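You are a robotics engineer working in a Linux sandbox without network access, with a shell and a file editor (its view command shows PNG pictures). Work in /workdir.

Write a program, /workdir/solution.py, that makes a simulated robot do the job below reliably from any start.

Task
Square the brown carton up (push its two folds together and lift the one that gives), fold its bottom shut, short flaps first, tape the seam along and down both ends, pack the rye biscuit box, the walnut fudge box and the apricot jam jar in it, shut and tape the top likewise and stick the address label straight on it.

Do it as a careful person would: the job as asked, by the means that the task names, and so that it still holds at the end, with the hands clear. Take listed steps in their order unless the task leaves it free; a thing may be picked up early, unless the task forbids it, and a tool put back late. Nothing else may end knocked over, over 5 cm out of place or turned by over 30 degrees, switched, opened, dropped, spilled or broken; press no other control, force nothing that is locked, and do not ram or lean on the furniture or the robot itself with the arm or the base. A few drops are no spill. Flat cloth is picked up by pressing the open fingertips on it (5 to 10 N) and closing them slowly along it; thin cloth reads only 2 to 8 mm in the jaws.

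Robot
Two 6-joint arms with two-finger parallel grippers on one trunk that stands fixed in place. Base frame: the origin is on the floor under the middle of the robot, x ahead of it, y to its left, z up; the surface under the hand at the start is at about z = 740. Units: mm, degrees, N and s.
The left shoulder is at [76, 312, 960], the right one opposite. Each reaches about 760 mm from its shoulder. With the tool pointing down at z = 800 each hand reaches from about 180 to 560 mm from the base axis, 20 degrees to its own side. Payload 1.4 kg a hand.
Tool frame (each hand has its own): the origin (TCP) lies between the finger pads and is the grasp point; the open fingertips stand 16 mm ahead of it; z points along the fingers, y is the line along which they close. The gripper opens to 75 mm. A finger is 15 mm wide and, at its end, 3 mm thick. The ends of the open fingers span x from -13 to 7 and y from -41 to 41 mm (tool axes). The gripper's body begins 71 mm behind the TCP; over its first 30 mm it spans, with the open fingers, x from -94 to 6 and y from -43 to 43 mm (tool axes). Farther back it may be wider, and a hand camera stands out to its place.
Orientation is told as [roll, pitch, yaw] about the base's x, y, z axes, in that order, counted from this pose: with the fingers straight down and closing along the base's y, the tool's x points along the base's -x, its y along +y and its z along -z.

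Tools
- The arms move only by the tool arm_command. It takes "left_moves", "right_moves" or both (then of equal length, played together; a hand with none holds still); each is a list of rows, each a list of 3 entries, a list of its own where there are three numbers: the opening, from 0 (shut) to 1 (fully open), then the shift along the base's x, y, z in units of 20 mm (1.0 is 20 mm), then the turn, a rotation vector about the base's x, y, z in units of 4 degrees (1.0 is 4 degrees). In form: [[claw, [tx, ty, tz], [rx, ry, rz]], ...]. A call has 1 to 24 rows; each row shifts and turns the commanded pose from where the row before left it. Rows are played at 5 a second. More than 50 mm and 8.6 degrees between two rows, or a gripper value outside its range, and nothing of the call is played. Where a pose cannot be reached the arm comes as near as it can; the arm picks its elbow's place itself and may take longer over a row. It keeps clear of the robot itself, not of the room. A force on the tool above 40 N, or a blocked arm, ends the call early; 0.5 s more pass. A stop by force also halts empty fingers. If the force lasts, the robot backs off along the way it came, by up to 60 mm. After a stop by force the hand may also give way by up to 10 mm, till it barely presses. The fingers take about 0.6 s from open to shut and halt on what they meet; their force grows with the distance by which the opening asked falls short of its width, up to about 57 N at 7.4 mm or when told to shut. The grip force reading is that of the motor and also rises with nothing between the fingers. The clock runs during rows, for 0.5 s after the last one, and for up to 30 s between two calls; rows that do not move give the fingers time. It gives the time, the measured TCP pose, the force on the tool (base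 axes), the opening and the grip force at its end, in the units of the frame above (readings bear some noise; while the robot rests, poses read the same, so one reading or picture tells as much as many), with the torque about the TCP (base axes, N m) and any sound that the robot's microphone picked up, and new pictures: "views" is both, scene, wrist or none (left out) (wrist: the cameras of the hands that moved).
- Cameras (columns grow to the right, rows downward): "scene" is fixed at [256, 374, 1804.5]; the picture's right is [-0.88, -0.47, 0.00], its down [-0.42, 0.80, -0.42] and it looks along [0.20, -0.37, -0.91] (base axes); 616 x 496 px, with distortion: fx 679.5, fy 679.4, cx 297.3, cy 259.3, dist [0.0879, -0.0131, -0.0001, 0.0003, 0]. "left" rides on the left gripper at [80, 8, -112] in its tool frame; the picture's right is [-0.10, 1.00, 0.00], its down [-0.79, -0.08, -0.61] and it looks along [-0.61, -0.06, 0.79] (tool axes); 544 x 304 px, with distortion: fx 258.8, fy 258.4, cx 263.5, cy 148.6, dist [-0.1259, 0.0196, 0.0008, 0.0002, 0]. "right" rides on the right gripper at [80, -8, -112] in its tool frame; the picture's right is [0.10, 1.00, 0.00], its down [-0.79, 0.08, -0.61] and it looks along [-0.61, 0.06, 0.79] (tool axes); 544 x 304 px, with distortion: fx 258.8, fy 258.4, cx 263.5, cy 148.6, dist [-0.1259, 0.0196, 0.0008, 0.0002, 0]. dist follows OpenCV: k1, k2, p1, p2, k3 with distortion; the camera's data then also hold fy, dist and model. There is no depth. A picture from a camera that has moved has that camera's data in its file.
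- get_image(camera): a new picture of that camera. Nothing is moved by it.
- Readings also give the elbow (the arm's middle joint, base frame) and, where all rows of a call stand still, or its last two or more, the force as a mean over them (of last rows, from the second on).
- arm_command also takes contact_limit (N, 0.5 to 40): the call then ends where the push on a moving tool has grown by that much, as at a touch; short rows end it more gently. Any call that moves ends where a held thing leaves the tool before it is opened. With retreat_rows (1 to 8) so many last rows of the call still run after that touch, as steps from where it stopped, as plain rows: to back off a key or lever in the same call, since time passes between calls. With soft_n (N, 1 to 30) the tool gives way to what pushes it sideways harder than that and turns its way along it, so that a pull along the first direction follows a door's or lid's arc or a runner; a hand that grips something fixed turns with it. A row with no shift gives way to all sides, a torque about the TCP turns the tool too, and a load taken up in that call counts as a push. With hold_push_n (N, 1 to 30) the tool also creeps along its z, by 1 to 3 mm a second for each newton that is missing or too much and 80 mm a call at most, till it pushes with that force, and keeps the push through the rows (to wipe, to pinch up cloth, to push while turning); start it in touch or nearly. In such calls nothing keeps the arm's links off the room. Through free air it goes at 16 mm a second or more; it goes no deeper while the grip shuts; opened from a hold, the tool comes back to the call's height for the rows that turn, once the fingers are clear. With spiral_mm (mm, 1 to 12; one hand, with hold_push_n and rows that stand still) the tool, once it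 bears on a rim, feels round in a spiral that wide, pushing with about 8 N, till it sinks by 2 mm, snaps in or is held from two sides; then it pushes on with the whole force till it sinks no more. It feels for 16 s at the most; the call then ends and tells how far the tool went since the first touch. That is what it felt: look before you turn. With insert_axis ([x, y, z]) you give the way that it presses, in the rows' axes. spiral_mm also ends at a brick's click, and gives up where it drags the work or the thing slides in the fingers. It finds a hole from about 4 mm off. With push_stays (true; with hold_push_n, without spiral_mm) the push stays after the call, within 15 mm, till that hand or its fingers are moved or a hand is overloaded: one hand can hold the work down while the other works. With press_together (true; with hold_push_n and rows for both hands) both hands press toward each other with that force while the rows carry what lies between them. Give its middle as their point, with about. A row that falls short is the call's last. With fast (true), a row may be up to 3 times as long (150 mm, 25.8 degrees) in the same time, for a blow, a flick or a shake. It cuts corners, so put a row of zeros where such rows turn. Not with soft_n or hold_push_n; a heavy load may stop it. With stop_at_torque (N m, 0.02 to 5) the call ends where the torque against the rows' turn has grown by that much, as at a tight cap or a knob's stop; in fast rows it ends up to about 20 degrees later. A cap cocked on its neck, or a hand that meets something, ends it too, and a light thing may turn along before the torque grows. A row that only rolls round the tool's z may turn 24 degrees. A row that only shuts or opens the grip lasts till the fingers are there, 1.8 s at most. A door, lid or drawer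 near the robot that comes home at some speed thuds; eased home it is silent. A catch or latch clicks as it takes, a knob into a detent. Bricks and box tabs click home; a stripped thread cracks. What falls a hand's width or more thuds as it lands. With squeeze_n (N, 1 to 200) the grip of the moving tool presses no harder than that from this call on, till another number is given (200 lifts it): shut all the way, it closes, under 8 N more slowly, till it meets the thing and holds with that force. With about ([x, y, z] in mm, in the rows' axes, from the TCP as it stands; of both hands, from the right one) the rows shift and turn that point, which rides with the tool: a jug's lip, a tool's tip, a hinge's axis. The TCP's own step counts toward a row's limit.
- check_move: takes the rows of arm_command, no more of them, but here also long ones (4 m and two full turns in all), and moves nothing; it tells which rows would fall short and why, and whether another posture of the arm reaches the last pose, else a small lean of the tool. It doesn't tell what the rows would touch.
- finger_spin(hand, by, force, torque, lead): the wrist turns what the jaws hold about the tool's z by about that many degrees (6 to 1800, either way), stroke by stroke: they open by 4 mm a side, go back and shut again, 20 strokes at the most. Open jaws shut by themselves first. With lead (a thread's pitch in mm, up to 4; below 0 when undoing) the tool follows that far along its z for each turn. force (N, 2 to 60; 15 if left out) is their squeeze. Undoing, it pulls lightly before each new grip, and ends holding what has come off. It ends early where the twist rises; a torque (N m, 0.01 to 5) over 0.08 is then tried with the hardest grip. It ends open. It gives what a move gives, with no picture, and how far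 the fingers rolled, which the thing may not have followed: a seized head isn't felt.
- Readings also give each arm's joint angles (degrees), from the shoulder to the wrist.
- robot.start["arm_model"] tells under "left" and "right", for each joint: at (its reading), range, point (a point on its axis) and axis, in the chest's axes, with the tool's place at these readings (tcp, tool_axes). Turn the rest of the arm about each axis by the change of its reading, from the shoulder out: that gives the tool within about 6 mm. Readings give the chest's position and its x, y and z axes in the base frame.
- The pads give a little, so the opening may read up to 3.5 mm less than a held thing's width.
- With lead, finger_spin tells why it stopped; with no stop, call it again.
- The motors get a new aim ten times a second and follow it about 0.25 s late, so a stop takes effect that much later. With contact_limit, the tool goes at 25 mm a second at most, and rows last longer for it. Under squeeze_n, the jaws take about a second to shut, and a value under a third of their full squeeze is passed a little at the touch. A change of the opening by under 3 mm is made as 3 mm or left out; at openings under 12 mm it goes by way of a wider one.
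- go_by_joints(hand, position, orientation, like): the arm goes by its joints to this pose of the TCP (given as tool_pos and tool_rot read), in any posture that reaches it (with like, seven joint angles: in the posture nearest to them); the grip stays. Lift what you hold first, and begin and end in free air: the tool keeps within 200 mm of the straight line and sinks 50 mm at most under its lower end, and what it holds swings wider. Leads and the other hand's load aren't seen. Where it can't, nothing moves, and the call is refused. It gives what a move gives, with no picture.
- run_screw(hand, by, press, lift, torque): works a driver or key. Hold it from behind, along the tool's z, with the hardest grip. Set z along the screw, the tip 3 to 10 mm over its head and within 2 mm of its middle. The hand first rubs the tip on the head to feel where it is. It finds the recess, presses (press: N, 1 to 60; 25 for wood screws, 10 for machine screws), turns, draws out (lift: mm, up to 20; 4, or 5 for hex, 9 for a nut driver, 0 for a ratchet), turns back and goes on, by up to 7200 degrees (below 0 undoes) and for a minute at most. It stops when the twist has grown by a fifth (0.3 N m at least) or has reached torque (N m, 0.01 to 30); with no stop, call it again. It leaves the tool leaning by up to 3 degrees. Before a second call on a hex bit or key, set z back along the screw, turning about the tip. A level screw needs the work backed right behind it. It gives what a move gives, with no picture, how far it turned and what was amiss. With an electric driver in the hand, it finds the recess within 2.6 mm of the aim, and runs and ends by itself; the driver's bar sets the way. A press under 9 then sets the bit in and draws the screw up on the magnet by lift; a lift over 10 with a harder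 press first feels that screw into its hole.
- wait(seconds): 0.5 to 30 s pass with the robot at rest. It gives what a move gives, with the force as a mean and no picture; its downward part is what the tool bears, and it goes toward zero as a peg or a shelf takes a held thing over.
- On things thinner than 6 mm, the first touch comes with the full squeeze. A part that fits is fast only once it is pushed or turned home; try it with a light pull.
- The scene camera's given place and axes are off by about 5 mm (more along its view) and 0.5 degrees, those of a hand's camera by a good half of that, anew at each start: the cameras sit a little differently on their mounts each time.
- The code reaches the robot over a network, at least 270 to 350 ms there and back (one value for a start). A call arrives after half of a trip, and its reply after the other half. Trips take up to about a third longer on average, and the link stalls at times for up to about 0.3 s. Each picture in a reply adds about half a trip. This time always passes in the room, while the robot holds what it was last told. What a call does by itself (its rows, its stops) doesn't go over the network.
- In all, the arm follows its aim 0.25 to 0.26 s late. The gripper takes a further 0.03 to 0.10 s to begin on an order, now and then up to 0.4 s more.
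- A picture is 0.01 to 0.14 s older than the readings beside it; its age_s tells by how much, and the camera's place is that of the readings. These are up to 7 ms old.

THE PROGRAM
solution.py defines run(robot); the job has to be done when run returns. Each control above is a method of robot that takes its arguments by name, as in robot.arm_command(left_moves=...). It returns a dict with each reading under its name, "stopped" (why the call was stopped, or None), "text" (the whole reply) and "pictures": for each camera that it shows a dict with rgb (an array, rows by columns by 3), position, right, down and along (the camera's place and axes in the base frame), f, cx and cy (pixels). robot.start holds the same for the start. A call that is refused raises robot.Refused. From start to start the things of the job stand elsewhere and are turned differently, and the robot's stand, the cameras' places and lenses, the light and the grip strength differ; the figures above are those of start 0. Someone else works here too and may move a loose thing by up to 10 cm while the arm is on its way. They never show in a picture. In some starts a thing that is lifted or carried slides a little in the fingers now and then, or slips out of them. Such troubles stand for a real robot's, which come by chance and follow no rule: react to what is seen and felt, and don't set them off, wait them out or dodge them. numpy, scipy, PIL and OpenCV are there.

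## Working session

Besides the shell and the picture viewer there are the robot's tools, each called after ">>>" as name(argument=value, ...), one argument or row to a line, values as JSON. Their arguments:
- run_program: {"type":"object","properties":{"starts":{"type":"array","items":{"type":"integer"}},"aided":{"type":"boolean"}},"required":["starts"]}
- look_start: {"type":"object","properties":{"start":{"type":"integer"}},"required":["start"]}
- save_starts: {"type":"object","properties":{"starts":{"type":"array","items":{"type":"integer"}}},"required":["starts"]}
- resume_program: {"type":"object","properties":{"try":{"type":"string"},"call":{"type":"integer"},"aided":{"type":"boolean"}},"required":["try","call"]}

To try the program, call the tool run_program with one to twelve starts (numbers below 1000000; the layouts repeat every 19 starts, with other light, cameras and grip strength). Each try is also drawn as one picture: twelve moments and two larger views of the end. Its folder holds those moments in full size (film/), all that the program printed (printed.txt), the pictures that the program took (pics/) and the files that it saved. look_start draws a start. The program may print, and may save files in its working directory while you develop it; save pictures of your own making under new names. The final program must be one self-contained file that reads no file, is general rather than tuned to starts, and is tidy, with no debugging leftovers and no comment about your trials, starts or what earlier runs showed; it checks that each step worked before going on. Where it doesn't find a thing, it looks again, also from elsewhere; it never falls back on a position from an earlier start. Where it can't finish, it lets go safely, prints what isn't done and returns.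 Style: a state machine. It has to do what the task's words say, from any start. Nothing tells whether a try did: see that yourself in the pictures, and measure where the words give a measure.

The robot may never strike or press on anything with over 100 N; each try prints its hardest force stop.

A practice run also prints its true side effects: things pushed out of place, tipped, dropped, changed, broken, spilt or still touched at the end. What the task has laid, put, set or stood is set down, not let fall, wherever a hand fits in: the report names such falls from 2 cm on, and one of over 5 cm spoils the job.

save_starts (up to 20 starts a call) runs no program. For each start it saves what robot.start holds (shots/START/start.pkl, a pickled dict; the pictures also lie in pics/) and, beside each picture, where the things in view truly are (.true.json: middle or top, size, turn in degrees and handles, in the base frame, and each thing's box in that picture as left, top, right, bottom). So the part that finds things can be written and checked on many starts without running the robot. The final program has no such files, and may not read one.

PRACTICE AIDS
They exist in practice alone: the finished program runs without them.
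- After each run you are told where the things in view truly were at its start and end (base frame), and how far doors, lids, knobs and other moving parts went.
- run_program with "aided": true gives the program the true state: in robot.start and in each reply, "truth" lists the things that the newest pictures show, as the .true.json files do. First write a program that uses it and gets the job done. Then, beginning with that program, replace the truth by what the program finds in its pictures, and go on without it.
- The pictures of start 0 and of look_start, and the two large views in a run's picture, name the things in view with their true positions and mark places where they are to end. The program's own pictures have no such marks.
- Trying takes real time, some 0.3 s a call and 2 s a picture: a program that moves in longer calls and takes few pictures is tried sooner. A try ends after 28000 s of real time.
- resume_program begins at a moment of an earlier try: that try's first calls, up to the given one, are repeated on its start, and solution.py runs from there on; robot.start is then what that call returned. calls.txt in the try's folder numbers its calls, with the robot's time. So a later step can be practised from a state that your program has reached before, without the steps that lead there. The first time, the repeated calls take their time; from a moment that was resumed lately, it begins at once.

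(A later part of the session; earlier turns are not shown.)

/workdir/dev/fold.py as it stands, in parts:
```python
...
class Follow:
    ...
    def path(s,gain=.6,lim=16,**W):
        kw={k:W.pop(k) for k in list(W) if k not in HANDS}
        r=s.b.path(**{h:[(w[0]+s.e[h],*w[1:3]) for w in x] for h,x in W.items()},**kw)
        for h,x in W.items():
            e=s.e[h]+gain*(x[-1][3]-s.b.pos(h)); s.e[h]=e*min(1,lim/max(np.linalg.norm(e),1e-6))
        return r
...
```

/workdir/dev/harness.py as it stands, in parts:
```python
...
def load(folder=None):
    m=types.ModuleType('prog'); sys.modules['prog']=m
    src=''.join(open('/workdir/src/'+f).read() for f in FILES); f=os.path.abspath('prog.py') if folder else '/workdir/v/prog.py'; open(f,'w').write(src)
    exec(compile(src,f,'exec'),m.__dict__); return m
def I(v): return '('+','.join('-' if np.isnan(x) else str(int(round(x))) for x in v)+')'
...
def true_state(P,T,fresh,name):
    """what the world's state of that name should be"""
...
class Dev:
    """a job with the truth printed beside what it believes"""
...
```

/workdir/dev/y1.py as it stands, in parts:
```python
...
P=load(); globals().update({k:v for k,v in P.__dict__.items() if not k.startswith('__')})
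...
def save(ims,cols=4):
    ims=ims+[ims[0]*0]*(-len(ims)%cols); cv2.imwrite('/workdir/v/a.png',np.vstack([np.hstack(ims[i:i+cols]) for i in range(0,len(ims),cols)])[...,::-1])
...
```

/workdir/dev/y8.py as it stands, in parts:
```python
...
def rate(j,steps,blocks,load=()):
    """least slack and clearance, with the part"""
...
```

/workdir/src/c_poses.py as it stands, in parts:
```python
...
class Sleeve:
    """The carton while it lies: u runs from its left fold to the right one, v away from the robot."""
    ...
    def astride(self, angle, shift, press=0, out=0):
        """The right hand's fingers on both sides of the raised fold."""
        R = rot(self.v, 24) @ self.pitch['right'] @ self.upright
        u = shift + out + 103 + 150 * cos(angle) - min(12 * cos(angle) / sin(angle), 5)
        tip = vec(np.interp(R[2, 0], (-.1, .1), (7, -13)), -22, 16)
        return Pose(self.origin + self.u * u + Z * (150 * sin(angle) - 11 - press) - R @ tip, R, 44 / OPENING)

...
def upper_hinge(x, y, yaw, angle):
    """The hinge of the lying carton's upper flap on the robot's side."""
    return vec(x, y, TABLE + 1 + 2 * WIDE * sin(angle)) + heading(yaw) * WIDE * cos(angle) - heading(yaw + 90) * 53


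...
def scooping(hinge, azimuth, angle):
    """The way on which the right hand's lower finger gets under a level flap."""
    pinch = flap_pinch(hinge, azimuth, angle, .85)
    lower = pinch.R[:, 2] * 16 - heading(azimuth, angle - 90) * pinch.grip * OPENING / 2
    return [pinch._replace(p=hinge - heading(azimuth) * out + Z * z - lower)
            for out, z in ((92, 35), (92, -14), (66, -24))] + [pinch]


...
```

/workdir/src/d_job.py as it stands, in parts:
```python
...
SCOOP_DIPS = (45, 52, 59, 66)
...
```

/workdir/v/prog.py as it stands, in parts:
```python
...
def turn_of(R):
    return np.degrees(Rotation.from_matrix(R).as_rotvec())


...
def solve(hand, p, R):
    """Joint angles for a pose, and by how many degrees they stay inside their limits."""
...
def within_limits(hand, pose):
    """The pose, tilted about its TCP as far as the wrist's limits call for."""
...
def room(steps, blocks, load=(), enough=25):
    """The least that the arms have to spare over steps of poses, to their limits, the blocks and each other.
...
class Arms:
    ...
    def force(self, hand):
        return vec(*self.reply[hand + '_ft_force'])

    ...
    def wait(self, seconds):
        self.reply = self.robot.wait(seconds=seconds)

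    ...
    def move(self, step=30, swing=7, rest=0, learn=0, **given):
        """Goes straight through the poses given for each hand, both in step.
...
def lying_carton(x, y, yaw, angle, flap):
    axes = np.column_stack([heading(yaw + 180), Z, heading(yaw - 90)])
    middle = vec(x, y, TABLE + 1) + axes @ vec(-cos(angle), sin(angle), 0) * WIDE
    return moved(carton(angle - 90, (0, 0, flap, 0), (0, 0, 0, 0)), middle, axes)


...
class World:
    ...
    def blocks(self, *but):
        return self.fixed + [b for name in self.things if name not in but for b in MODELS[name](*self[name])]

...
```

>>> run_program(
  starts=[14,36,7,1,9,0],
  aided=true,
)

```text
start 14: the program ran to its end; ended at 246 s after 99 calls; force stops 1, the hardest at 42 N; side effects: parcel is still touched; parcel right is still touched; parcel back is still touched; parcel left is still touched; picture: runs/106_start14/film.png
truly, at the start (base frame, mm): brown carton middle [344.0, 83.0, 742.0], turned -83.0 degrees; rye biscuit box middle [333.0, 250.0, 760.0], turned -179.0 degrees; brown carton inside top [297.0, 78.0, 818.0], turned -83.0 degrees; walnut fudge box middle [223.0, 294.0, 758.0], turned -80.0 degrees; apricot jam jar middle [456.0, 313.0, 765.0], turned -113.0 degrees; address label middle [401.0, -246.0, 815.0], turned -87.0 degrees; brown carton back bottom flap middle [271.0, -76.0, 751.0], turned to 0.0 degrees (shut 90.0, open 0.0); brown carton back wall middle [362.0, -65.0, 751.0], turned to 178.0 degrees (shut 90.0, open 0.0); brown carton front bottom flap middle [253.0, 73.0, 742.0], turned to 0.0 degrees (shut 90.0, open 0.0); brown carton left bottom flap middle [254.0, 98.0, 748.0], turned to 0.0 degrees (shut 90.0, open 0.0);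 brown carton left wall middle [341.0, 108.0, 748.0], turned to 2.0 degrees (shut 90.0, open 0.0); brown carton back top flap middle [453.0, -54.0, 751.0], turned to 0.0 degrees (shut 90.0, open 0.0); brown carton left top flap middle [428.0, 119.0, 748.0], turned to 0.0 degrees (shut 90.0, open 0.0); brown carton front top flap middle [435.0, 94.0, 742.0], turned to 0.0 degrees (shut 90.0, open 0.0); label feeder middle [431.0, -244.0, 777.0], turned -87.0 degrees; parcel leaflet middle [669.0, -6.0, 873.0], turned -94.0 degrees
truly, at the end (base frame, mm): brown carton middle [354.0, 93.0, 742.0], turned -66.0 degrees; rye biscuit box middle [323.0, 314.0, 760.0], turned -173.0 degrees; brown carton inside top [311.0, 74.0, 819.0], turned -66.0 degrees; walnut fudge box middle [223.0, 294.0, 758.0], turned -80.0 degrees; apricot jam jar middle [456.0, 313.0, 765.0], turned -113.0 degrees; address label middle [401.0, -246.0, 815.0], turned -87.0 degrees; brown carton right wall middle [424.0, -68.0, 744.0], turned to 2.0 degrees (shut 90.0, open 0.0); brown carton left wall middle [344.0, 116.0, 749.0], turned to 2.0 degrees (shut 90.0, open 0.0); brown carton left top flap middle [424.0, 151.0, 749.0], turned to 0.0 degrees (shut 90.0, open 0.0); brown carton back wall middle [414.0, -45.0, 751.0], turned to 178.0 degrees (shut 90.0, open 0.0); brown carton front top flap middle [437.0, 129.0, 742.0], turned to 0.1 degrees (shut 90.0, open 0.0); label feeder middle [431.0, -244.0, 777.0], turned -87.0 degrees; brown carton back top flap middle [497.0, -8.0, 751.0], turned to 0.0 degrees (shut 90.0, open 0.0); brown carton left bottom flap middle [264.0, 81.0, 749.0], turned to 0.0 degrees (shut 90.0, open 0.0); brown carton back bottom flap middle [330.0, -81.0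, 751.0], turned to 0.0 degrees (shut 90.0, open 0.0); brown carton front bottom flap middle [270.0, 56.0, 742.0], turned to 0.1 degrees (shut 90.0, open 0.0)
truly, parts that move: brown carton back bottom flap turns from 90 (shut) to 0 (open) degrees: 0 at the start, 0 to 0 on the way, 0 at the end; brown carton back wall turns from 90 (shut) to 0 (open) degrees: 178 at the start, 178 to 178 on the way, 178 at the end; brown carton front bottom flap turns from 90 (shut) to 0 (open) degrees: 0 at the start, 0 to 0.1 on the way, 0.1 at the end; brown carton left bottom flap turns from 90 (shut) to 0 (open) degrees: 0 at the start, 0 to 0 on the way, 0 at the end; brown carton left wall turns from 90 (shut) to 0 (open) degrees: 2 at the start, 2 to 2 on the way, 2 at the end; brown carton back top flap turns from 90 (shut) to 0 (open) degrees: 0 at the start, 0 to 0 on the way, 0 at the end; brown carton left top flap turns from 90 (shut) to 0 (open) degrees: 0 at the start, 0 to 0 on the way, 0 at the end; brown carton front top flap turns from 90 (shut) to 0 (open) degrees: 0 at the start, 0 to 0.1 on the way, 0.1 at the end
 survey fl(8,1) fe(6,-1) gu(4,1) ry(10,0) wa(10,1) ap(10,-1)
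== 40 make_room bot (52s)
== 40 push_aside bot (56s)
 [47] look rye bis ok true(323,314,-173) err(9,0,0) l29/44 s24/51
 [47] look walnut  ok true(223,294,-80) err(9,2,0) l4/4 s41/41
 [47] look apricot ok true(456,313,-113) err(8,-1,0) l31/36 s10/15
== 47 make_room bot (65s)
 [56] look flat ca ok true(351,80,-67) err(9,-4,-1) s119/181 l66/73 r79/83
== 56 make_room bot (80s)
 [65] look flat ca ok true(368,96,-77) err(9,-5,0) s112/181 l66/81 r77/87
== 65 make_room bot (94s)
 [74] look flat ca ok true(353,97,-68) err(8,-4,0) s121/181 l65/72 r77/83
== 74 make_room bot (109s)
== 74 square bot (110s)
 [79] look flat ca ok true(353,97,-68) err(8,-5,0) s60/105 l81/119 r66/75
   [80] ['the right forearm leant on something, up to 4 N']
   [84] ['the right forearm leant on something, up to 7 N']
   [98] ['stopped in row 5 (left hand): the force on the tool passed its limit at 42 N (the readings are from after the ']
TROUBLE square Blocked('stopped in row 5 (left hand): the force on the tool passed its limit at 42 N (the readings are from after the stop); the commanded pose is now the measured one') touched = self.play({hand: track + track[-1:] * rest for hand, track i
 [99]  true(354,93,-66)

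start 36: the program ran to its end; ended at 224 s after 84 calls; force stops 0; side effects: none; picture: runs/106_start36/film.png
truly, at the start (base frame, mm): rye biscuit box middle [431.0, 424.0, 760.0], turned -55.0 degrees; brown carton inside top [365.0, 142.0, 818.0], turned -121.0 degrees; walnut fudge box middle [281.0, 378.0, 758.0], turned 2.0 degrees; apricot jam jar middle [532.0, 348.0, 765.0], turned -98.0 degrees; address label middle [481.0, -161.0, 815.0], turned -89.0 degrees; brown carton back bottom flap middle [250.0, 36.0, 751.0], turned to 0.0 degrees (shut 90.0, open 0.0); brown carton back wall middle [328.0, -11.0, 751.0], turned to 178.0 degrees (shut 90.0, open 0.0); brown carton back top flap middle [407.0, -58.0, 751.0], turned to 0.0 degrees (shut 90.0, open 0.0); brown carton front bottom flap middle [327.0, 165.0, 742.0], turned to 0.0 degrees (shut 90.0, open 0.0); brown carton left bottom flap middle [343.0, 184.0, 748.0], turned to 0.0 degrees (shut 90.0, open 0.0); brown carton left wall middle [418.0, 139.0, 748.0], turned to 2.0 degrees (shut 90.0, open 0.0); brown carton front top flap middle [483.0, 71.0, 742.0], turned to 0.0 degrees (shut 90.0, open 0.0); brown carton left top flap middle [493.0, 95.0, 748.0], turned to 0.0 degrees (shut 90.0, open 0.0); label feeder middle [512.0, -160.0, 777.0], turned -89.0 degrees; red tape gun middle [418.0, -348.0, 769.0], turned -13.0 degrees
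truly, at the end (base frame, mm): brown carton middle [360.0, -12.0, 742.0], turned -127.0 degrees; rye biscuit box middle [431.0, 424.0, 760.0], turned -55.0 degrees; walnut fudge box middle [281.0, 378.0, 758.0], turned 2.0 degrees; apricot jam jar middle [532.0, 348.0, 765.0], turned -98.0 degrees; address label middle [481.0, -161.0, 815.0], turned -89.0 degrees; brown carton back bottom flap middle [260.0, 7.0, 889.0], turned to -0.6 degrees (shut 90.0, open 0.0); brown carton back wall middle [333.0, -48.0, 888.0], turned to 107.7 degrees (shut 90.0, open 0.0); brown carton right bottom flap middle [216.0, -58.0, 815.0], turned to 1.4 degrees (shut 90.0, open 0.0); brown carton left bottom flap middle [338.0, 104.0, 816.0], turned to 0.0 degrees (shut 90.0, open 0.0); brown carton right wall middle [286.0, -111.0, 815.0], turned to 72.3 degrees (shut 90.0, open 0.0); brown carton left wall middle [408.0, 52.0, 816.0], turned to 72.3 degrees (shut 90.0, open 0.0); brown carton front bottom flap middle [287.0, 43.0, 742.0], turned to 0.2 degrees (shut 90.0, open 0.0); brown carton back top flap middle [406.0, -103.0, 888.0], turned to 0.0 degrees (shut 90.0, open 0.0); brown carton right top flap middle [355.0, -164.0, 814.0], turned to -0.0 degrees (shut 90.0, open 0.0); brown carton left top flap middle [477.0, -2.0, 815.0], turned to 1.2 degrees (shut 90.0, open 0.0); brown carton front top flap middle [433.0, -66.0, 742.0], turned to 0.8 degrees (shut 90.0, open 0.0)
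truly, parts that move: brown carton back bottom flap turns from 90 (shut) to 0 (open) degrees: 0 at the start, -0.6 to 0 on the way, -0.6 at the end; brown carton back wall turns from 90 (shut) to 0 (open) degrees: 178 at the start, 45 to 178 on the way, 107.7 at the end; brown carton back top flap turns from 90 (shut) to 0 (open) degrees: 0 at the start, 0 to 0 on the way, 0 at the end; brown carton front bottom flap turns from 90 (shut) to 0 (open) degrees: 0 at the start, 0 to 0.2 on the way, 0.2 at the end; brown carton left bottom flap turns from 90 (shut) to 0 (open) degrees: 0 at the start, 0 to 0 on the way, 0 at the end; brown carton left wall turns from 90 (shut) to 0 (open) degrees: 2 at the start, 2 to 135 on the way, 72.3 at the end; brown carton front top flap turns from 90 (shut) to 0 (open) degrees: 0 at the start, 0 to 0.8 on the way, 0.8 at the end; brown carton left top flap turns from 90 (shut) to 0 (open) degrees: 0 at the start, 0 to 4.9 on the way, 1.2 at the end
 survey fl(-9,0) fe(-9,1) gu(-8,1) ry(-10,-1) wa(-11,-1) ap(-11,0)
== 37 make_room bot (54s)
== 37 square bot (55s)
 [42] look flat ca ok true(405,118,-121) err(-10,1,0) s164/208 l92/121 r77/104
  shows lying carton 0.66
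  shows flat carton 0.25
 [65] look lying c ok true(405,118,-122,29,0) err(-11,1,0,5,0) s159/235 l14/72 r30/68
== 65 overbend bot (86s)
== 77 stand_up bot (108s)
 [80] look lying c ok true(337,-1,-126,76,0) err(-9,1,0,1,-1) s145/221 r59/68
TROUBLE stand_up Trouble('the flap is not in the fingers') st=j.state; j.step(); s.keep()
 [84]  true(360,-12,-127,72,-1)

start 7: the program ran to its end; ended at 147 s after 53 calls; force stops 1, the hardest at 40 N; side effects: none; picture: runs/106_start7/film.png
truly, at the start (base frame, mm): brown carton middle [359.0, 25.0, 742.0], turned -90.0 degrees; rye biscuit box middle [400.0, 240.0, 760.0], turned -90.0 degrees; brown carton inside top [312.0, 25.0, 818.0], turned -90.0 degrees; walnut fudge box middle [305.0, 212.0, 758.0], turned -80.0 degrees; apricot jam jar middle [495.0, 230.0, 765.0], turned -90.0 degrees; address label middle [485.0, -320.0, 815.0], turned -90.0 degrees; brown carton back wall middle [359.0, -125.0, 751.0], turned to 178.0 degrees (shut 90.0, open 0.0); brown carton back bottom flap middle [268.0, -125.0, 751.0], turned to 0.0 degrees (shut 90.0, open 0.0); brown carton back top flap middle [451.0, -125.0, 751.0], turned to 0.0 degrees (shut 90.0, open 0.0); brown carton front bottom flap middle [268.0, 25.0, 742.0], turned to 0.0 degrees (shut 90.0, open 0.0); brown carton left wall middle [359.0, 50.0, 748.0], turned to 2.0 degrees (shut 90.0, open 0.0); brown carton left bottom flap middle [272.0, 50.0, 748.0], turned to 0.0 degrees (shut 90.0, open 0.0); brown carton left top flap middle [447.0, 50.0, 748.0], turned to 0.0 degrees (shut 90.0, open 0.0); brown carton front top flap middle [451.0, 25.0, 742.0], turned to 0.0 degrees (shut 90.0, open 0.0); label feeder middle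 [515.0, -320.0, 777.0], turned -90.0 degrees; red tape gun middle [386.0, -455.0, 769.0], turned 0.0 degrees
truly, at the end (base frame, mm): brown carton middle [359.0, 25.0, 742.0], turned -90.0 degrees; rye biscuit box middle [400.0, 240.0, 760.0], turned -90.0 degrees; brown carton inside top [312.0, 25.0, 818.0], turned -90.0 degrees; walnut fudge box middle [305.0, 212.0, 758.0], turned -80.0 degrees; apricot jam jar middle [495.0, 230.0, 765.0], turned -90.0 degrees; address label middle [485.0, -320.0, 815.0], turned -90.0 degrees; brown carton right wall middle [360.0, -150.0, 744.0], turned to 2.0 degrees (shut 90.0, open 0.0); brown carton left wall middle [359.0, 50.0, 748.0], turned to 2.0 degrees (shut 90.0, open 0.0); brown carton back wall middle [359.0, -125.0, 751.0], turned to 178.0 degrees (shut 90.0, open 0.0); brown carton left top flap middle [447.0, 50.0, 748.0], turned to 0.0 degrees (shut 90.0, open 0.0); brown carton right top flap middle [447.0, -150.0, 744.0], turned to -0.0 degrees (shut 90.0, open 0.0); brown carton right bottom flap middle [272.0, -150.0, 744.0], turned to -0.0 degrees (shut 90.0, open 0.0); brown carton left bottom flap middle [272.0, 50.0, 748.0], turned to 0.0 degrees (shut 90.0, open 0.0); brown carton front top flap middle [451.0, 25.0, 742.0], turned to 0.0 degrees (shut 90.0, open 0.0); brown carton back top flap middle [451.0, -125.0, 751.0], turned to 0.0 degrees (shut 90.0, open 0.0); brown carton back bottom flap middle [268.0, -125.0, 751.0], turned to 0.0 degrees (shut 90.0, open 0.0)
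truly, parts that move: brown carton back wall turns from 90 (shut) to 0 (open) degrees: 178 at the start, 178 to 178 on the way, 178 at the end; brown carton back bottom flap turns from 90 (shut) to 0 (open) degrees: 0 at the start, 0 to 0 on the way, 0 at the end; brown carton back top flap turns from 90 (shut) to 0 (open) degrees: 0 at the start, 0 to 0 on the way, 0 at the end; brown carton front bottom flap turns from 90 (shut) to 0 (open) degrees: 0 at the start, 0 to 0 on the way, 0 at the end; brown carton left wall turns from 90 (shut) to 0 (open) degrees: 2 at the start, 2 to 2 on the way, 2 at the end; brown carton left bottom flap turns from 90 (shut) to 0 (open) degrees: 0 at the start, 0 to 0 on the way, 0 at the end; brown carton left top flap turns from 90 (shut) to 0 (open) degrees: 0 at the start, 0 to 0 on the way, 0 at the end; brown carton front top flap turns from 90 (shut) to 0 (open) degrees: 0 at the start, 0 to 0 on the way, 0 at the end
 survey fl(-7,1) fe(-5,2) gu(-5,3) ry(-9,0) wa(-8,-1) ap(-9,1)
== 38 make_room bot (54s)
== 38 square bot (55s)
 [43] look flat ca ok true(359,25,-90) err(-7,1,0) s125/235 l87/142 r103/204
   [52] ['stopped in row 3 (left hand): the force on the tool passed its limit at 40 N (the readings are from after the ']
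TROUBLE square Blocked('stopped in row 3 (left hand): the force on the tool passed its limit at 40 N (the readings are from after the stop); the commanded pose is now the measured one') touched = self.play({hand: track + track[-1:] * rest for hand, track i
 [53]  true(359,25,-90)

start 1: the program ran to its end; ended at 485 s after 198 calls; force stops 0; side effects: parcel back bottom is still touched; parcel front top is still touched; picture: runs/106_start1/film.png
truly, at the start (base frame, mm): rye biscuit box middle [361.0, 370.0, 760.0], turned 61.0 degrees; brown carton inside top [299.0, 126.0, 818.0], turned -119.0 degrees; walnut fudge box middle [221.0, 379.0, 758.0], turned -113.0 degrees; apricot jam jar middle [464.0, 309.0, 765.0], turned -80.0 degrees; address label middle [389.0, -215.0, 815.0], turned -92.0 degrees; brown carton back wall middle [267.0, -28.0, 751.0], turned to 178.0 degrees (shut 90.0, open 0.0); brown carton back bottom flap middle [188.0, 16.0, 751.0], turned to 0.0 degrees (shut 90.0, open 0.0); brown carton back top flap middle [347.0, -72.0, 751.0], turned to 0.0 degrees (shut 90.0, open 0.0); brown carton left wall middle [353.0, 125.0, 748.0], turned to 2.0 degrees (shut 90.0, open 0.0); brown carton front bottom flap middle [261.0, 147.0, 742.0], turned to 0.0 degrees (shut 90.0, open 0.0); brown carton left bottom flap middle [276.0, 167.0, 748.0], turned to 0.0 degrees (shut 90.0, open 0.0); brown carton front top flap middle [420.0, 59.0, 742.0], turned to 0.0 degrees (shut 90.0, open 0.0); brown carton left top flap middle [429.0, 82.0, 748.0], turned to 0.0 degrees (shut 90.0, open 0.0); label feeder middle [419.0, -216.0, 777.0], turned -92.0 degrees; parcel leaflet middle [653.0, 90.0, 873.0], turned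 -90.0 degrees; red tape gun middle [320.0, -387.0, 769.0], turned -2.0 degrees
truly, at the end (base frame, mm): brown carton middle [211.0, 163.0, 902.0], turned -51.0 degrees; rye biscuit box middle [331.0, 375.0, 760.0], turned 39.0 degrees; brown carton inside top [277.0, 143.0, 961.0], turned -51.0 degrees; walnut fudge box middle [221.0, 379.0, 758.0], turned -113.0 degrees; apricot jam jar middle [464.0, 309.0, 765.0], turned -80.0 degrees; address label middle [389.0, -215.0, 815.0], turned -92.0 degrees; brown carton back bottom flap middle [386.0, 107.0, 974.0], turned to -50.4 degrees (shut 90.0, open 0.0); brown carton back wall middle [364.0, 162.0, 916.0], turned to 114.0 degrees (shut 90.0, open 0.0); brown carton right bottom flap middle [329.0, 36.0, 892.0], turned to 1.3 degrees (shut 90.0, open 0.0); brown carton left bottom flap middle [237.0, 149.0, 1032.0], turned to 1.3 degrees (shut 90.0, open 0.0); brown carton front bottom flap middle [203.0, 89.0, 956.0], turned to -4.7 degrees (shut 90.0, open 0.0); brown carton left wall middle [242.0, 219.0, 979.0], turned to 66.0 degrees (shut 90.0, open 0.0); brown carton right wall middle [334.0, 105.0, 838.0], turned to 66.0 degrees (shut 90.0, open 0.0); brown carton back top flap middle [369.0, 235.0, 860.0], turned to 0.8 degrees (shut 90.0, open 0.0); brown carton left top flap middle [247.0, 290.0, 928.0], turned to -2.1 degrees (shut 90.0, open 0.0); brown carton right top flap middle [339.0, 175.0, 785.0], turned to 0.3 degrees (shut 90.0, open 0.0)
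truly, parts that move: brown carton back wall turns from 90 (shut) to 0 (open) degrees: 178 at the start, 45 to 178 on the way, 114 at the end; brown carton back bottom flap turns from 90 (shut) to 0 (open) degrees: 0 at the start, -60.7 to 28.7 on the way, -50.4 at the end; brown carton back top flap turns from 90 (shut) to 0 (open) degrees: 0 at the start, -8.3 to 7.4 on the way, 0.8 at the end; brown carton left wall turns from 90 (shut) to 0 (open) degrees: 2 at the start, 2 to 135 on the way, 66 at the end; brown carton front bottom flap turns from 90 (shut) to 0 (open) degrees: 0 at the start, -12.5 to 0.1 on the way, -4.7 at the end; brown carton left bottom flap turns from 90 (shut) to 0 (open) degrees: 0 at the start, -0.4 to 14.2 on the way, 1.3 at the end; brown carton front top flap turns from 90 (shut) to 0 (open) degrees: 0 at the start, -75.2 to 1.3 on the way, -26.5 at the end; brown carton left top flap turns from 90 (shut) to 0 (open) degrees: 0 at the start, -2.3 to 3.9 on the way, -2.1 at the end
 survey fl(6,2) fe(4,1) gu(2,3) ry(7,1) wa(8,1) ap(6,0)
== 37 make_room bot (55s)
== 37 push_aside bot (64s)
 [44] look rye bis ok true(361,370,61) err(7,1,-1) l52/62 s24/34
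 [44] look walnut  ok true(221,379,-113) err(7,0,-1) l4/11 s31/32
 [44] look apricot ok true(464,309,-80) err(8,1,0) l0/3 s0/21 s13/21 l7/7 s15/21
== 44 make_room bot (73s)
 [53] look flat ca ok true(352,141,-106) err(5,0,0) s128/227 l68/73 r76/94
== 53 make_room bot (93s)
 [62] look flat ca ok true(344,179,-101) err(6,0,0) s115/198 l63/69 r73/85
== 62 make_room bot (108s)
 [71] look flat ca ok true(322,159,-81) err(5,-1,0) s110/201 l66/73 r77/85
== 71 make_room bot (126s)
 [80] look flat ca ok true(328,151,-62) err(5,-1,0) s72/161 l69/74 r77/81
== 80 make_room bot (140s)
 [89] look flat ca ok true(330,149,-61) err(5,0,-1) s80/159 l69/75 r78/80
== 89 make_room bot (153s)
== 89 square bot (153s)
 [94] look flat ca ok true(330,149,-61) err(5,-1,0) s132/228 l79/111 r79/106
  shows lying carton 0.6
  shows flat carton 0.16
 [121] look lying c ok true(329,153,-61,31,0) err(6,-2,0,2,0) s196/283 l0/68 r52/69
== 121 overbend bot (187s)
== 133 stand_up bot (206s)
 [136] look lying c ok true(388,53,-60,81,0) err(5,-3,0,0,0) s170/294 r93/136
== 143 place_carton bot (222s)
 [148] look bottom ok true(400,25,146,-15,0,-1,6,0) err(7,-1,-1,0,-1,1,1,-1) s120/279 r75/199 l132/263
== 148 turn_gun bot (228s)
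 [151] look gun ok true(320,-387,-2) err(-2,-3,1) r47/75 s14/45
 [154] look gun ok true(320,-387,-2) err(-2,-3,1) r49/75 s14/45
== 163 spread bot (243s)
== 168 fold_short bot (249s)
 [173] look bottom ok true(397,22,143,-11,0,-1,-6,-8) err(7,-1,-1,0,-2,0,0,0) s117/245 r93/205 l152/297
== 184 fold_long bot (267s)
 [197] look bottom NO true(284,183,129,-24,1,1,-50,-5) err(120,-162,13,13,39,39,82,-3) s21/344 l0/177 r1/58
TROUBLE fold_long Trouble('the carton is not to be seen') st=j.state; j.step(); s.keep()
 [198]  true(284,183,129,-24,1,1,-50,-5) l(87,67,91)F(3,0,-2) r(62,-132,44)F(0,-1,1)

start 9: the program ran to its end; ended at 421 s after 177 calls; force stops 0; side effects: parcel back bottom is still touched; parcel front bottom is still touched; picture: runs/106_start9/film.png
truly, at the start (base frame, mm): brown carton middle [470.0, 184.0, 742.0], turned -83.0 degrees; rye biscuit box middle [464.0, 438.0, 760.0], turned -89.0 degrees; brown carton inside top [423.0, 178.0, 818.0], turned -83.0 degrees; walnut fudge box middle [321.0, 403.0, 758.0], turned 153.0 degrees; apricot jam jar middle [556.0, 411.0, 765.0], turned -73.0 degrees; address label middle [525.0, -125.0, 815.0], turned -99.0 degrees; brown carton back bottom flap middle [399.0, 24.0, 751.0], turned to 0.0 degrees (shut 90.0, open 0.0); brown carton left bottom flap middle [380.0, 198.0, 748.0], turned to 0.0 degrees (shut 90.0, open 0.0); brown carton front bottom flap middle [379.0, 172.0, 742.0], turned to 0.0 degrees (shut 90.0, open 0.0); brown carton back wall middle [489.0, 36.0, 751.0], turned to 178.0 degrees (shut 90.0, open 0.0); brown carton left wall middle [467.0, 209.0, 748.0], turned to 2.0 degrees (shut 90.0, open 0.0); label feeder middle [556.0, -129.0, 777.0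], turned -99.0 degrees; brown carton back top flap middle [580.0, 47.0, 751.0], turned to 0.0 degrees (shut 90.0, open 0.0); brown carton left top flap middle [554.0, 220.0, 748.0], turned to 0.0 degrees (shut 90.0, open 0.0); brown carton front top flap middle [561.0, 196.0, 742.0], turned to 0.0 degrees (shut 90.0, open 0.0); red tape gun middle [462.0, -321.0, 769.0], turned 9.0 degrees
truly, at the end (base frame, mm): brown carton middle [400.0, 5.0, 869.0], turned 2.0 degrees; rye biscuit box middle [464.0, 438.0, 760.0], turned -89.0 degrees; brown carton inside top [398.0, 82.0, 916.0], turned 2.0 degrees; walnut fudge box middle [321.0, 403.0, 758.0], turned 153.0 degrees; apricot jam jar middle [556.0, 411.0, 765.0], turned -73.0 degrees; address label middle [525.0, -125.0, 815.0], turned -99.0 degrees; brown carton back bottom flap middle [539.0, 71.0, 960.0], turned to -9.7 degrees (shut 90.0, open 0.0); brown carton front bottom flap middle [401.0, -11.0, 956.0], turned to -24.9 degrees (shut 90.0, open 0.0); brown carton right bottom flap middle [570.0, 37.0, 956.0], turned to 1.3 degrees (shut 90.0, open 0.0); brown carton back wall middle [540.0, 64.0, 869.0], turned to 160.4 degrees (shut 90.0, open 0.0); brown carton left bottom flap middle [370.0, 32.0, 956.0], turned to 1.3 degrees (shut 90.0, open 0.0); brown carton right wall middle [571.0, 36.0, 869.0], turned to 19.6 degrees (shut 90.0, open 0.0); brown carton left wall middle [369.0, 33.0, 869.0], turned to 19.6 degrees (shut 90.0, open 0.0); brown carton front top flap middle [401.0, 0.0, 778.0], turned to -7.2 degrees (shut 90.0, open 0.0); brown carton back top flap middle [540.0, 61.0, 778.0], turned to 4.4 degrees (shut 90.0, open 0.0); brown carton right top flap middle [571.0, 35.0, 781.0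], turned to -2.9 degrees (shut 90.0, open 0.0)
truly, parts that move: brown carton back bottom flap turns from 90 (shut) to 0 (open) degrees: 0 at the start, -37.4 to 33.3 on the way, -9.7 at the end; brown carton left bottom flap turns from 90 (shut) to 0 (open) degrees: 0 at the start, 0 to 5.6 on the way, 1.3 at the end; brown carton front bottom flap turns from 90 (shut) to 0 (open) degrees: 0 at the start, -24.9 to 0.2 on the way, -24.9 at the end; brown carton back wall turns from 90 (shut) to 0 (open) degrees: 178 at the start, 45 to 178 on the way, 160.4 at the end; brown carton left wall turns from 90 (shut) to 0 (open) degrees: 2 at the start, 2 to 135 on the way, 19.6 at the end; brown carton back top flap turns from 90 (shut) to 0 (open) degrees: 0 at the start, -3.5 to 7.6 on the way, 4.4 at the end; brown carton left top flap turns from 90 (shut) to 0 (open) degrees: 0 at the start, -1.4 to 6.6 on the way, -1.3 at the end; brown carton front top flap turns from 90 (shut) to 0 (open) degrees: 0 at the start, -7.2 to 1.8 on the way, -7.2 at the end
 survey fl(8,-8) fe(-1,-11) gu(-5,-6) ry(14,-9) wa(14,-6) ap(12,-13)
== 36 make_room bot (47s)
 [46] look flat ca ok true(472,196,-99) err(8,-10,-1) s46/73 l73/85 r79/90
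== 46 make_room bot (65s)
== 46 square bot (66s)
 [51] look flat ca ok true(472,196,-99) err(7,-10,-1) s108/183 l86/119 r78/192
  shows lying carton 0.49
  shows flat carton 0.16
 [75] look lying c ok true(468,191,-99,27,0) err(7,-8,-2,3,0) s117/209 l1/84 r63/92
== 75 overbend bot (98s)
== 87 stand_up bot (118s)
 [90] look lying c ok true(457,111,-99,74,0) err(5,-11,-1,1,0) s139/186 r87/145
== 97 place_carton bot (135s)
 [102] look bottom ok true(428,51,151,-22,0,-2,12,0) err(4,-9,-2,1,-2,1,0,1) s154/321 r120/270 l96/255
== 109 place_carton bot (147s)
 [114] look bottom ok true(465,23,151,-20,2,-2,12,0) err(4,-9,-2,1,-2,0,0,1) s155/339 r85/188 l98/254
== 121 place_carton bot (158s)
 [126] look bottom ok true(487,22,140,-31,2,-2,10,-1) err(4,-10,-3,1,-2,0,1,0) s37/299 r25/251 l32/224 s160/342 s167/345 r99/187
== 133 place_carton bot (171s)
 [138] look bottom ok true(487,21,141,-32,2,-2,8,-1) err(4,-9,-2,1,-1,0,2,0) s50/361 r40/242 l25/255 s141/360 s140/361 r98/188
== 138 turn_gun bot (177s)
 [141] look gun ok true(462,-321,9) err(-10,-10,0) r58/98 s34/54
 [144] look gun ok true(462,-321,9) err(-9,-10,0) r57/99 s32/52
== 153 spread bot (190s)
== 158 fold_short bot (197s)
 [163] look bottom ok true(488,27,138,-25,1,-1,-3,-10) err(4,-11,-1,-1,-3,1,-2,1) s81/211 r140/268 l5/212
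== 173 fold_long bot (211s)
TROUBLE fold_long Trouble('the left flap is not in the fingers') st=j.state; j.step(); s.keep()
 [177]  true(471,33,182,-70,1,1,-10,-25) l(54,72,54)F(-1,1,0) r(-8,-33,9)F(-4,-1,17)

start 0: the program ran to its end; ended at 377 s after 158 calls; force stops 0; side effects: none; picture: runs/106_start0/film.png
truly, at the start (base frame, mm): brown carton middle [464.0, -26.0, 742.0], turned -94.0 degrees; rye biscuit box middle [474.0, 175.0, 760.0], turned -97.0 degrees; brown carton inside top [417.0, -23.0, 818.0], turned -94.0 degrees; walnut fudge box middle [352.0, 171.0, 758.0], turned -72.0 degrees; apricot jam jar middle [603.0, 167.0, 765.0], turned -63.0 degrees; address label middle [590.0, -358.0, 815.0], turned -83.0 degrees; brown carton back bottom flap middle [364.0, -169.0, 751.0], turned to 0.0 degrees (shut 90.0, open 0.0); brown carton back wall middle [455.0, -175.0, 751.0], turned to 178.0 degrees (shut 90.0, open 0.0); brown carton front bottom flap middle [373.0, -20.0, 742.0], turned to 0.0 degrees (shut 90.0, open 0.0); brown carton left bottom flap middle [379.0, 5.0, 748.0], turned to 0.0 degrees (shut 90.0, open 0.0); brown carton back top flap middle [546.0, -181.0, 751.0], turned to 0.0 degrees (shut 90.0, open 0.0); brown carton left wall middle [466.0, 0.0, 748.0], turned to 2.0 degrees (shut 90.0, open 0.0); brown carton front top flap middle [555.0, -31.0, 742.0], turned to 0.0 degrees (shut 90.0, open 0.0); brown carton left top flap middle [553.0, -6.0, 748.0], turned to 0.0 degrees (shut 90.0, open 0.0); label feeder middle [621.0, -355.0, 777.0], turned -83.0 degrees; red tape gun middle [463.0, -523.0, 769.0], turned 8.0 degrees
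truly, at the end (base frame, mm): brown carton middle [433.0, -147.0, 869.0], turned -54.0 degrees; rye biscuit box middle [472.0, 176.0, 760.0], turned -99.0 degrees; walnut fudge box middle [352.0, 171.0, 758.0], turned -72.0 degrees; apricot jam jar middle [603.0, 167.0, 765.0], turned -63.0 degrees; address label middle [590.0, -358.0, 815.0], turned -83.0 degrees; brown carton left bottom flap middle [439.0, -26.0, 956.0], turned to -1.3 degrees (shut 90.0, open 0.0); brown carton front bottom flap middle [431.0, -149.0, 960.0], turned to -3.3 degrees (shut 90.0, open 0.0); brown carton right bottom flap middle [560.0, -192.0, 956.0], turned to -1.0 degrees (shut 90.0, open 0.0); brown carton back bottom flap middle [568.0, -69.0, 960.0], turned to -3.2 degrees (shut 90.0, open 0.0); brown carton left wall middle [439.0, -27.0, 869.0], turned to 83.5 degrees (shut 90.0, open 0.0); brown carton right wall middle [559.0, -191.0, 869.0], turned to 83.5 degrees (shut 90.0, open 0.0); brown carton back wall middle [566.0, -70.0, 869.0], turned to 96.5 degrees (shut 90.0, open 0.0); brown carton front top flap middle [433.0, -147.0, 778.0], turned to 1.1 degrees (shut 90.0, open 0.0); brown carton right top flap middle [559.0, -191.0, 782.0], turned to -0.4 degrees (shut 90.0, open 0.0); brown carton left top flap middle [439.0, -26.0, 782.0], turned to -1.3 degrees (shut 90.0, open 0.0); brown carton back top flap middle [565.0, -71.0, 778.0], turned to 0.8 degrees (shut 90.0, open 0.0)
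truly, parts that move: brown carton back bottom flap turns from 90 (shut) to 0 (open) degrees: 0 at the start, -37.2 to 27.3 on the way, -3.2 at the end; brown carton back wall turns from 90 (shut) to 0 (open) degrees: 178 at the start, 45 to 178 on the way, 96.5 at the end; brown carton front bottom flap turns from 90 (shut) to 0 (open) degrees: 0 at the start, -3.3 to 0 on the way, -3.3 at the end; brown carton left bottom flap turns from 90 (shut) to 0 (open) degrees: 0 at the start, -1.3 to 1.7 on the way, -1.3 at the end; brown carton back top flap turns from 90 (shut) to 0 (open) degrees: 0 at the start, 0 to 7.2 on the way, 0.8 at the end; brown carton left wall turns from 90 (shut) to 0 (open) degrees: 2 at the start, 2 to 135 on the way, 83.5 at the end; brown carton front top flap turns from 90 (shut) to 0 (open) degrees: 0 at the start, 0 to 4.1 on the way, 1.1 at the end; brown carton left top flap turns from 90 (shut) to 0 (open) degrees: 0 at the start, -1.4 to 3.4 on the way, -1.3 at the end
 survey fl(11,7) fe(14,8) gu(15,8) ry(9,6) wa(9,4) ap(7,7)
== 38 make_room bot (53s)
== 38 square bot (53s)
 [43] look flat ca ok true(464,-26,-94) err(11,7,1) s127/178 l87/121 r98/171
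  shows lying carton 0.67
  shows flat carton 0.28
 [69] look lying c ok true(465,-23,-94,29,-) err(11,7,1,1,-) s141/220 l28/79 r58/78
== 69 overbend bot (88s)
== 81 stand_up bot (110s)
 [84] look lying c ok true(465,-43,-95,75,0) err(11,6,1,1,-2) s154/237 r91/183
== 91 place_carton bot (127s)
 [96] look bottom ok true(439,-22,148,-23,0,-1,6,0) err(11,9,0,1,1,-1,2,0) s191/366 r121/275 l102/236
== 103 place_carton bot (139s)
 [108] look bottom ok true(461,-62,148,-24,1,-1,6,0) err(11,9,0,1,1,-2,2,-1) s192/378 r60/152 l109/204
== 115 place_carton bot (148s)
 [120] look bottom ok true(480,-88,146,-24,2,-1,6,0) err(12,9,0,1,1,-2,2,-1) s40/403 r13/159 l30/227 s178/373 s173/371 r66/156
== 127 place_carton bot (159s)
 [132] look bottom ok true(502,-116,143,-24,2,-1,6,0) err(12,8,0,0,1,-2,1,0) s14/410 r1/252 l18/241 s169/386 s170/384 r73/178
== 132 turn_gun bot (165s)
 [135] look gun ok true(463,-523,8) err(13,5,1) r39/70 s25/38
 [138] look gun ok true(463,-523,8) err(13,5,1) r41/74 s28/40
== 147 spread bot (177s)
== 152 fold_short bot (184s)
 [157] look bottom NO true(499,-110,126,-6,-1,-1,-3,-3) err(15,2,17,-17,4,-2,-5,-5) s14/137 r33/151 l16/225 r50/165 s7/141 r49/163
TROUBLE fold_short Trouble('the carton is not to be seen') self.state = getattr(self, self.state)()
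 [158]  true(499,-110,126,-6,-1,-1,-3,-3) l(125,93,112)F(-6,1,2) r(-37,-143,76)F(1,0,1)
```

```bash
cd /workdir/runs; echo 7; tail -6 106_start7/log.txt | cut -c1-150; echo 14; tail -19 106_start14/log.txt | cut -c1-150; echo 36; tail -4 106_start36/log.txt| cut -c1-150; echo 1;  grep -A30 "^174" 106_start1/log.txt | cut -c1-150
```

```text
7
47 square t137 |l (357,145,762) e(1,0,-1) F(2,1,-2) g0 
48 square t140 |r (356,-245,756) e(0,0,0) F(0,-1,1) g0 
49 square t142 |r (357,-243,755) e(0,0,1) F(-6,-5,11) g0 
50 square t143 |r (358,-243,762) e(0,0,0) F(2,0,-3) g0 
51 square t145 |l (357,144,756) e(-1,-1,1) F(-7,10,16) g0 |r (357,-243,758) e(-1,-1,0) F(-1,0,0) g0 
52 square t146 |l (357,141,758) e(0,0,0) F(-2,1,2) g0 |r (358,-239,758) e(0,0,0) F(0,0,1) g0 
14
80 square t212 |l (355,220,768) e(1,1,-1) F(0,1,2) g0 |r (490,-147,770) e(2,1,0) F(3,1,1) g0 
81 square t215 |l (355,219,755) e(0,0,0) F(0,1,2) g0 
82 square t217 |l (355,217,754) e(-1,0,2) F(-6,7,16) g0 
83 square t218 |l (356,216,760) e(0,-1,-1) F(1,1,-2) g0 
84 square t222 |r (490,-147,755) e(0,0,0) F(-5,-1,1) g0 
85 square t223 |r (490,-146,753) e(1,0,1) F(-5,-1,2) g0 
86 square t225 |r (490,-145,753) e(0,0,0) F(3,0,2) g0 
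87 square t227 |r (490,-144,752) e(0,-1,2) F(2,-2,4) g0 
88 square t228 |r (490,-143,753) e(0,0,0) F(5,-1,2) g0 
89 square t230 |r (490,-142,752) e(0,0,2) F(4,-1,5) g0 
90 square t231 |r (487,-142,754) e(-2,0,-5) F(-2,0,0) g0 
91 square t232 |l (354,215,757) e(0,-3,1) F(0,0,2) g0 |r (487,-145,755) e(-1,2,-2) F(6,1,1) g0 
92 square t235 |l (360,209,757) e(-4,5,-4) F(-1,2,2) g0 |r (485,-134,759) e(2,-6,-5) F(2,-3,-1) g0 
93 square t237 |l (358,212,756) e(-1,0,0) F(-3,8,9) g0 |r (485,-136,760) e(-3,1,-3) F(4,0,-1) g0 
94 square t239 |l (358,211,756) e(-1,1,0) F(-4,10,13) g0 |r (487,-135,762) e(-2,1,-1) F(3,0,-1) g0 
95 square t241 |l (358,211,756) e(-1,3,0) F(-5,12,15) g0 |r (486,-136,760) e(-3,1,-2) F(0,0,-1) g0 
96 square t242 |l (357,211,755) e(-2,4,-1) F(-6,13,19) g0 |r (486,-135,759) e(-3,1,-3) F(6,0,-1) g0 
97 square t244 |l (358,208,756) e(-10,14,-9) F(-9,20,20) g0 |r (485,-131,762) e(3,-9,-7) F(0,-5,0) g0 
98 square t246 |l (358,207,757) e(0,0,0) F(-1,2,2) g0 |r (489,-134,761) e(0,0,0) F(2,-2,0) g0 
36
78 stand_up t213 |r (270,-44,946) e(1,-2,-1) F(-1,-2,-1) g75 
81 stand_up t217 |r (222,57,956) e(3,-2,2) F(-2,-6,-1) g64 
82 stand_up t221 |r (257,30,934) e(1,-2,-3) F(0,0,-1) g64 
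83 stand_up t223 |r (257,29,934) e(1,-2,-3) F(0,0,-2) g0 
1
```

```bash
cd /workdir/runs; sed -n 1,200p 106_start7/log.txt | grep square | head -6 | cut -c1-150;  grep "fold_\|spread" 106_start1/log.txt | cut -c1-130; ls 106_start1/film 106_start36/film | tr '\n' ' '; cat > /workdir/dev/film.py <<'EOF'
import sys,glob
from PIL import Image
ims=[]
for a in sys.argv[1:]:
    r,ks=a.split(':')
    for k in ks.split(','):
        ims.append(Image.open(sorted(glob.glob(f'/workdir/runs/{r}/film/*'))[int(k)]).crop((70,0,570,400)))
c=min(len(ims),3); o=Image.new('RGB',(500*c,400*-(-len(ims)//c)))
for i,m in enumerate(ims): o.paste(m,(500*(i%c),400*(i//c)))
o.save('/workdir/v/a.png')
EOF
python /workdir/dev/film.py 106_start1:10,11 106_start36:11
```

```text
39 square t124 |l (355,146,796) e(-1,0,2) F(0,0,1) g0 
40 square t128 |r (357,-247,793) e(0,-2,-1) F(0,-1,2) g0 
44 square t131 |l (356,146,768) e(-1,0,2) F(1,0,0) g0 |r (357,-245,771) e(-1,-2,0) F(0,-1,2) g0 
45 square t134 |l (355,147,757) e(0,0,0) F(-1,2,4) g0 
46 square t136 |l (356,146,756) e(-1,0,1) F(-6,11,18) g0 
47 square t137 |l (357,145,762) e(1,0,-1) F(2,1,-2) g0 
164 spread t405 |l (10,37,116) e(-1,-2,-2) F(-1,0,2) g0 
165 spread t410 |r (13,-37,118) e(-2,2,-2) F(1,-4,-1) g0 
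166 spread t412 |l (12,38,68) e(0,-2,-4) F(-2,0,1) g0 |r (15,-40,70) e(-2,1,-4) F(-1,3,2) g0 
168 spread t419 |l (9,57,119) e(-2,0,-2) F(4,-1,-3) g0 |r (16,-56,120) e(0,2,-3) F(0,-3,-2) g0 
169 fold_shor t422 |r (-41,-135,105) e(-1,2,-4) F(3,-2,-1) g75 
171 fold_shor t427 |l (139,118,76) e(-1,-1,-3) F(0,-1,2) g75 
175 fold_shor t436 |l (152,4,47) e(0,0,-4) F(-1,-2,1) g0 
176 fold_shor t439 |r (-88,-16,77) e(0,0,-2) F(0,-1,1) g75 
177 fold_shor t441 |l (121,-3,49) e(0,-1,-5) F(2,1,0) g0 |r (-68,-12,77) e(-1,1,-5) F(-2,2,0) g75 
178 fold_shor t442 |l (105,-6,52) e(1,1,-6) F(4,0,0) g0 |r (-40,-10,79) e(-6,2,-3) F(0,-3,-2) g75 
179 fold_shor t444 |l (86,-10,57) e(3,-1,-9) F(4,0,-2) g0 |r (-37,-4,74) e(-8,6,-1) F(-1,-3,0) g75 
180 fold_shor t446 |l (64,-8,51) e(-3,-2,1) F(3,-2,3) g0 |r (-31,-8,66) e(-8,5,-2) F(-4,3,1) g75 
181 fold_shor t448 |l (52,2,14) e(-27,-6,24) F(8,-2,20) g0 |r (-18,-21,52) e(-4,3,-1) F(-2,-1,1) g75 
182 fold_shor t450 |l (50,1,13) e(-31,-9,27) F(7,-2,20) g0 |r (-15,-22,23) e(-1,0,-1) F(2,-5,-1) g75 
183 fold_shor t452 |l (58,9,13) e(-42,-5,33) F(2,-1,17) g0 |r (-11,-31,17) e(-5,4,-3) F(-2,4,2) g75 
184 fold_shor t454 |l (93,20,28) e(3,9,-9) F(-3,4,-4) g0 |r (-14,-38,7) e(-16,10,11) F(-5,0,20) g75 
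185 fold_long t457 |l (135,67,51) e(11,-16,-20) F(4,-3,-1) g7 
186 fold_long t459 |l (67,86,60) e(1,-4,-5) F(4,-2,0) g45 
187 fold_long t461 |l (66,103,62) e(-1,13,-3) F(-2,1,5) g7 
188 fold_long t464 |l (57,73,84) e(-12,10,29) F(-4,5,14) g8 
189 fold_long t466 |l (63,43,78) e(-16,10,58) F(0,14,24) g9 
190 fold_long t471 |r (62,-131,46) e(0,1,0) F(0,0,1) g0 
191 fold_long t475 |l (75,39,23) e(-2,1,-1) F(-2,0,-2) g3 
192 fold_long t476 |l (76,38,21) e(-2,0,-2) F(0,0,-2) g22 
193 fold_long t478 |l (109,28,39) e(-6,0,5) F(-3,0,1) g22 
194 fold_long t481 |l (87,67,91) e(0,2,-3) F(3,0,-2) g3 
106_start1/film: 00_0s.png 01_35s.png 02_64s.png 03_110s.png 04_146s.png 05_192s.png 06_222s.png 07_291s.png 08_345s.png 09_427s.png 10_476s.png 11_485s.png  106_start36/film: 00_0s.png 01_16s.png 02_32s.png 03_55s.png 04_75s.png 05_96s.png 06_112s.png 07_129s.png 08_158s.png 09_182s.png 10_207s.png 11_224s.png 
```

View /workdir/v/a.png

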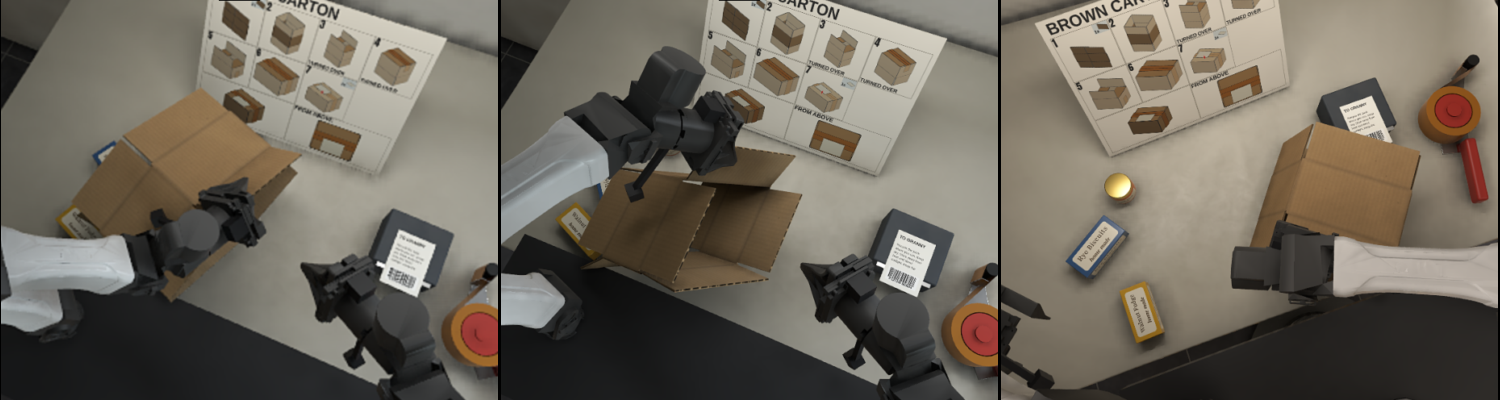

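```bash
cd /workdir/dev; cat > t1.py <<'EOF'
from y8 import *
j=pickle.load(open('/workdir/runs/106_start36/state_77.pkl','rb'))['job']
x,y,yaw,angle=328,0,-126,77
H=upper_hinge(x,y,yaw,angle); B=j.world.blocks('lying carton')
for dip in SCOOP_DIPS:
    w=scooping(H,yaw+90,dip); print(dip,round(room([{'right':p} for p in w],B)),solve('right',*w[1][:2]),I(turn_of(within_limits('right',w[1]).R@w[1].R.T)),I(w[0].p),rate(j,[{'right':p} for p in w],{'c':lying_carton(x,y,yaw,angle,0)}))
EOF
python t1.py; grep -n "^8[0-4]" ../runs/106_start36/calls.txt | cut -c1-200; cat > ../solution.py <<'EOF'
import sys; sys.path.insert(0,'/workdir/dev')
from harness import *
def run(robot):
    D=Dev(robot,('106_start0',81)); P=D.P; j=D.j; A=j.arms; W=j.world
    def tell(t): D.tell(t)
    tell('a'); A.wait(15); tell('15s')
    for top,dwell in ((135,0),(135,10),(143,0),(150,0),(156,0)):
        t=true_state(P,D.r.T,D.r.fresh,'lying carton'); st=t[3] if not np.isnan(t[3]) else 80
        s=P.Sleeve(t[0]+11,t[1]+7,t[2]+1,0,((0,30),(0,30)))
        A.move(right=s.astride(st,0,-35,20),step=15,learn=.8); A.move(right=s.astride(st,0,8,8),step=8)
        A.move(right=[s.astride(a,0,8) for a in np.linspace(st,top,12)],step=8); tell(f'at {top}'); print(I(A.force('right')))
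        if dwell: A.wait(dwell)
        A.move(right=[s.astride(a,0,np.interp(a,(90,135),(-7,2))) for a in range(top,69,-5)]+[s.astride(70,0,-60)],step=9); tell(f'after {top} {dwell}')
    A.wait(20); tell('20s')
EOF
```

```text
45 -66 (array([ 80.3,  62.6,  37.9, 103.4, 129.3,  34.9]), np.float64(-15.42429021416929)) (17,-3,0) (210,65,960) [(-33, 0, 'r', 4), (-4, 3, 'r', 'tip', 'c')]
52 -42 (array([ 78.2,  55.8,  47.5,  94.5, 124.2,  29.7]), np.float64(-6.505421421530684)) (8,-2,0) (213,62,958) [(-21, 0, 'r', 4), (-2, 2, 'r', 'fing', 'c')]
59 -24 (array([ 75.8,  50.6,  54.5,  87.5, 118.6,  25.1]), np.float64(0.4700259878494677)) (1,0,0) (216,60,956) [(-12, 0, 'r', 4), (-5, 2, 'r', 'fing', 'c')]
66 -11 (array([ 73.3,  46.4,  60.2,  81.8, 112.6,  21. ]), np.float64(6.180178219445125)) (0,0,0) (219,58,954) [(-6, 0, 'r', 4), (-8, 2, 'r', 'fing', 'c')]
80:80 213.9 s get_image
81:81 216.9 s arm_command
82:82 220.6 s arm_command
83:83 223.0 s arm_command
84:84 223.3 s get_image
```

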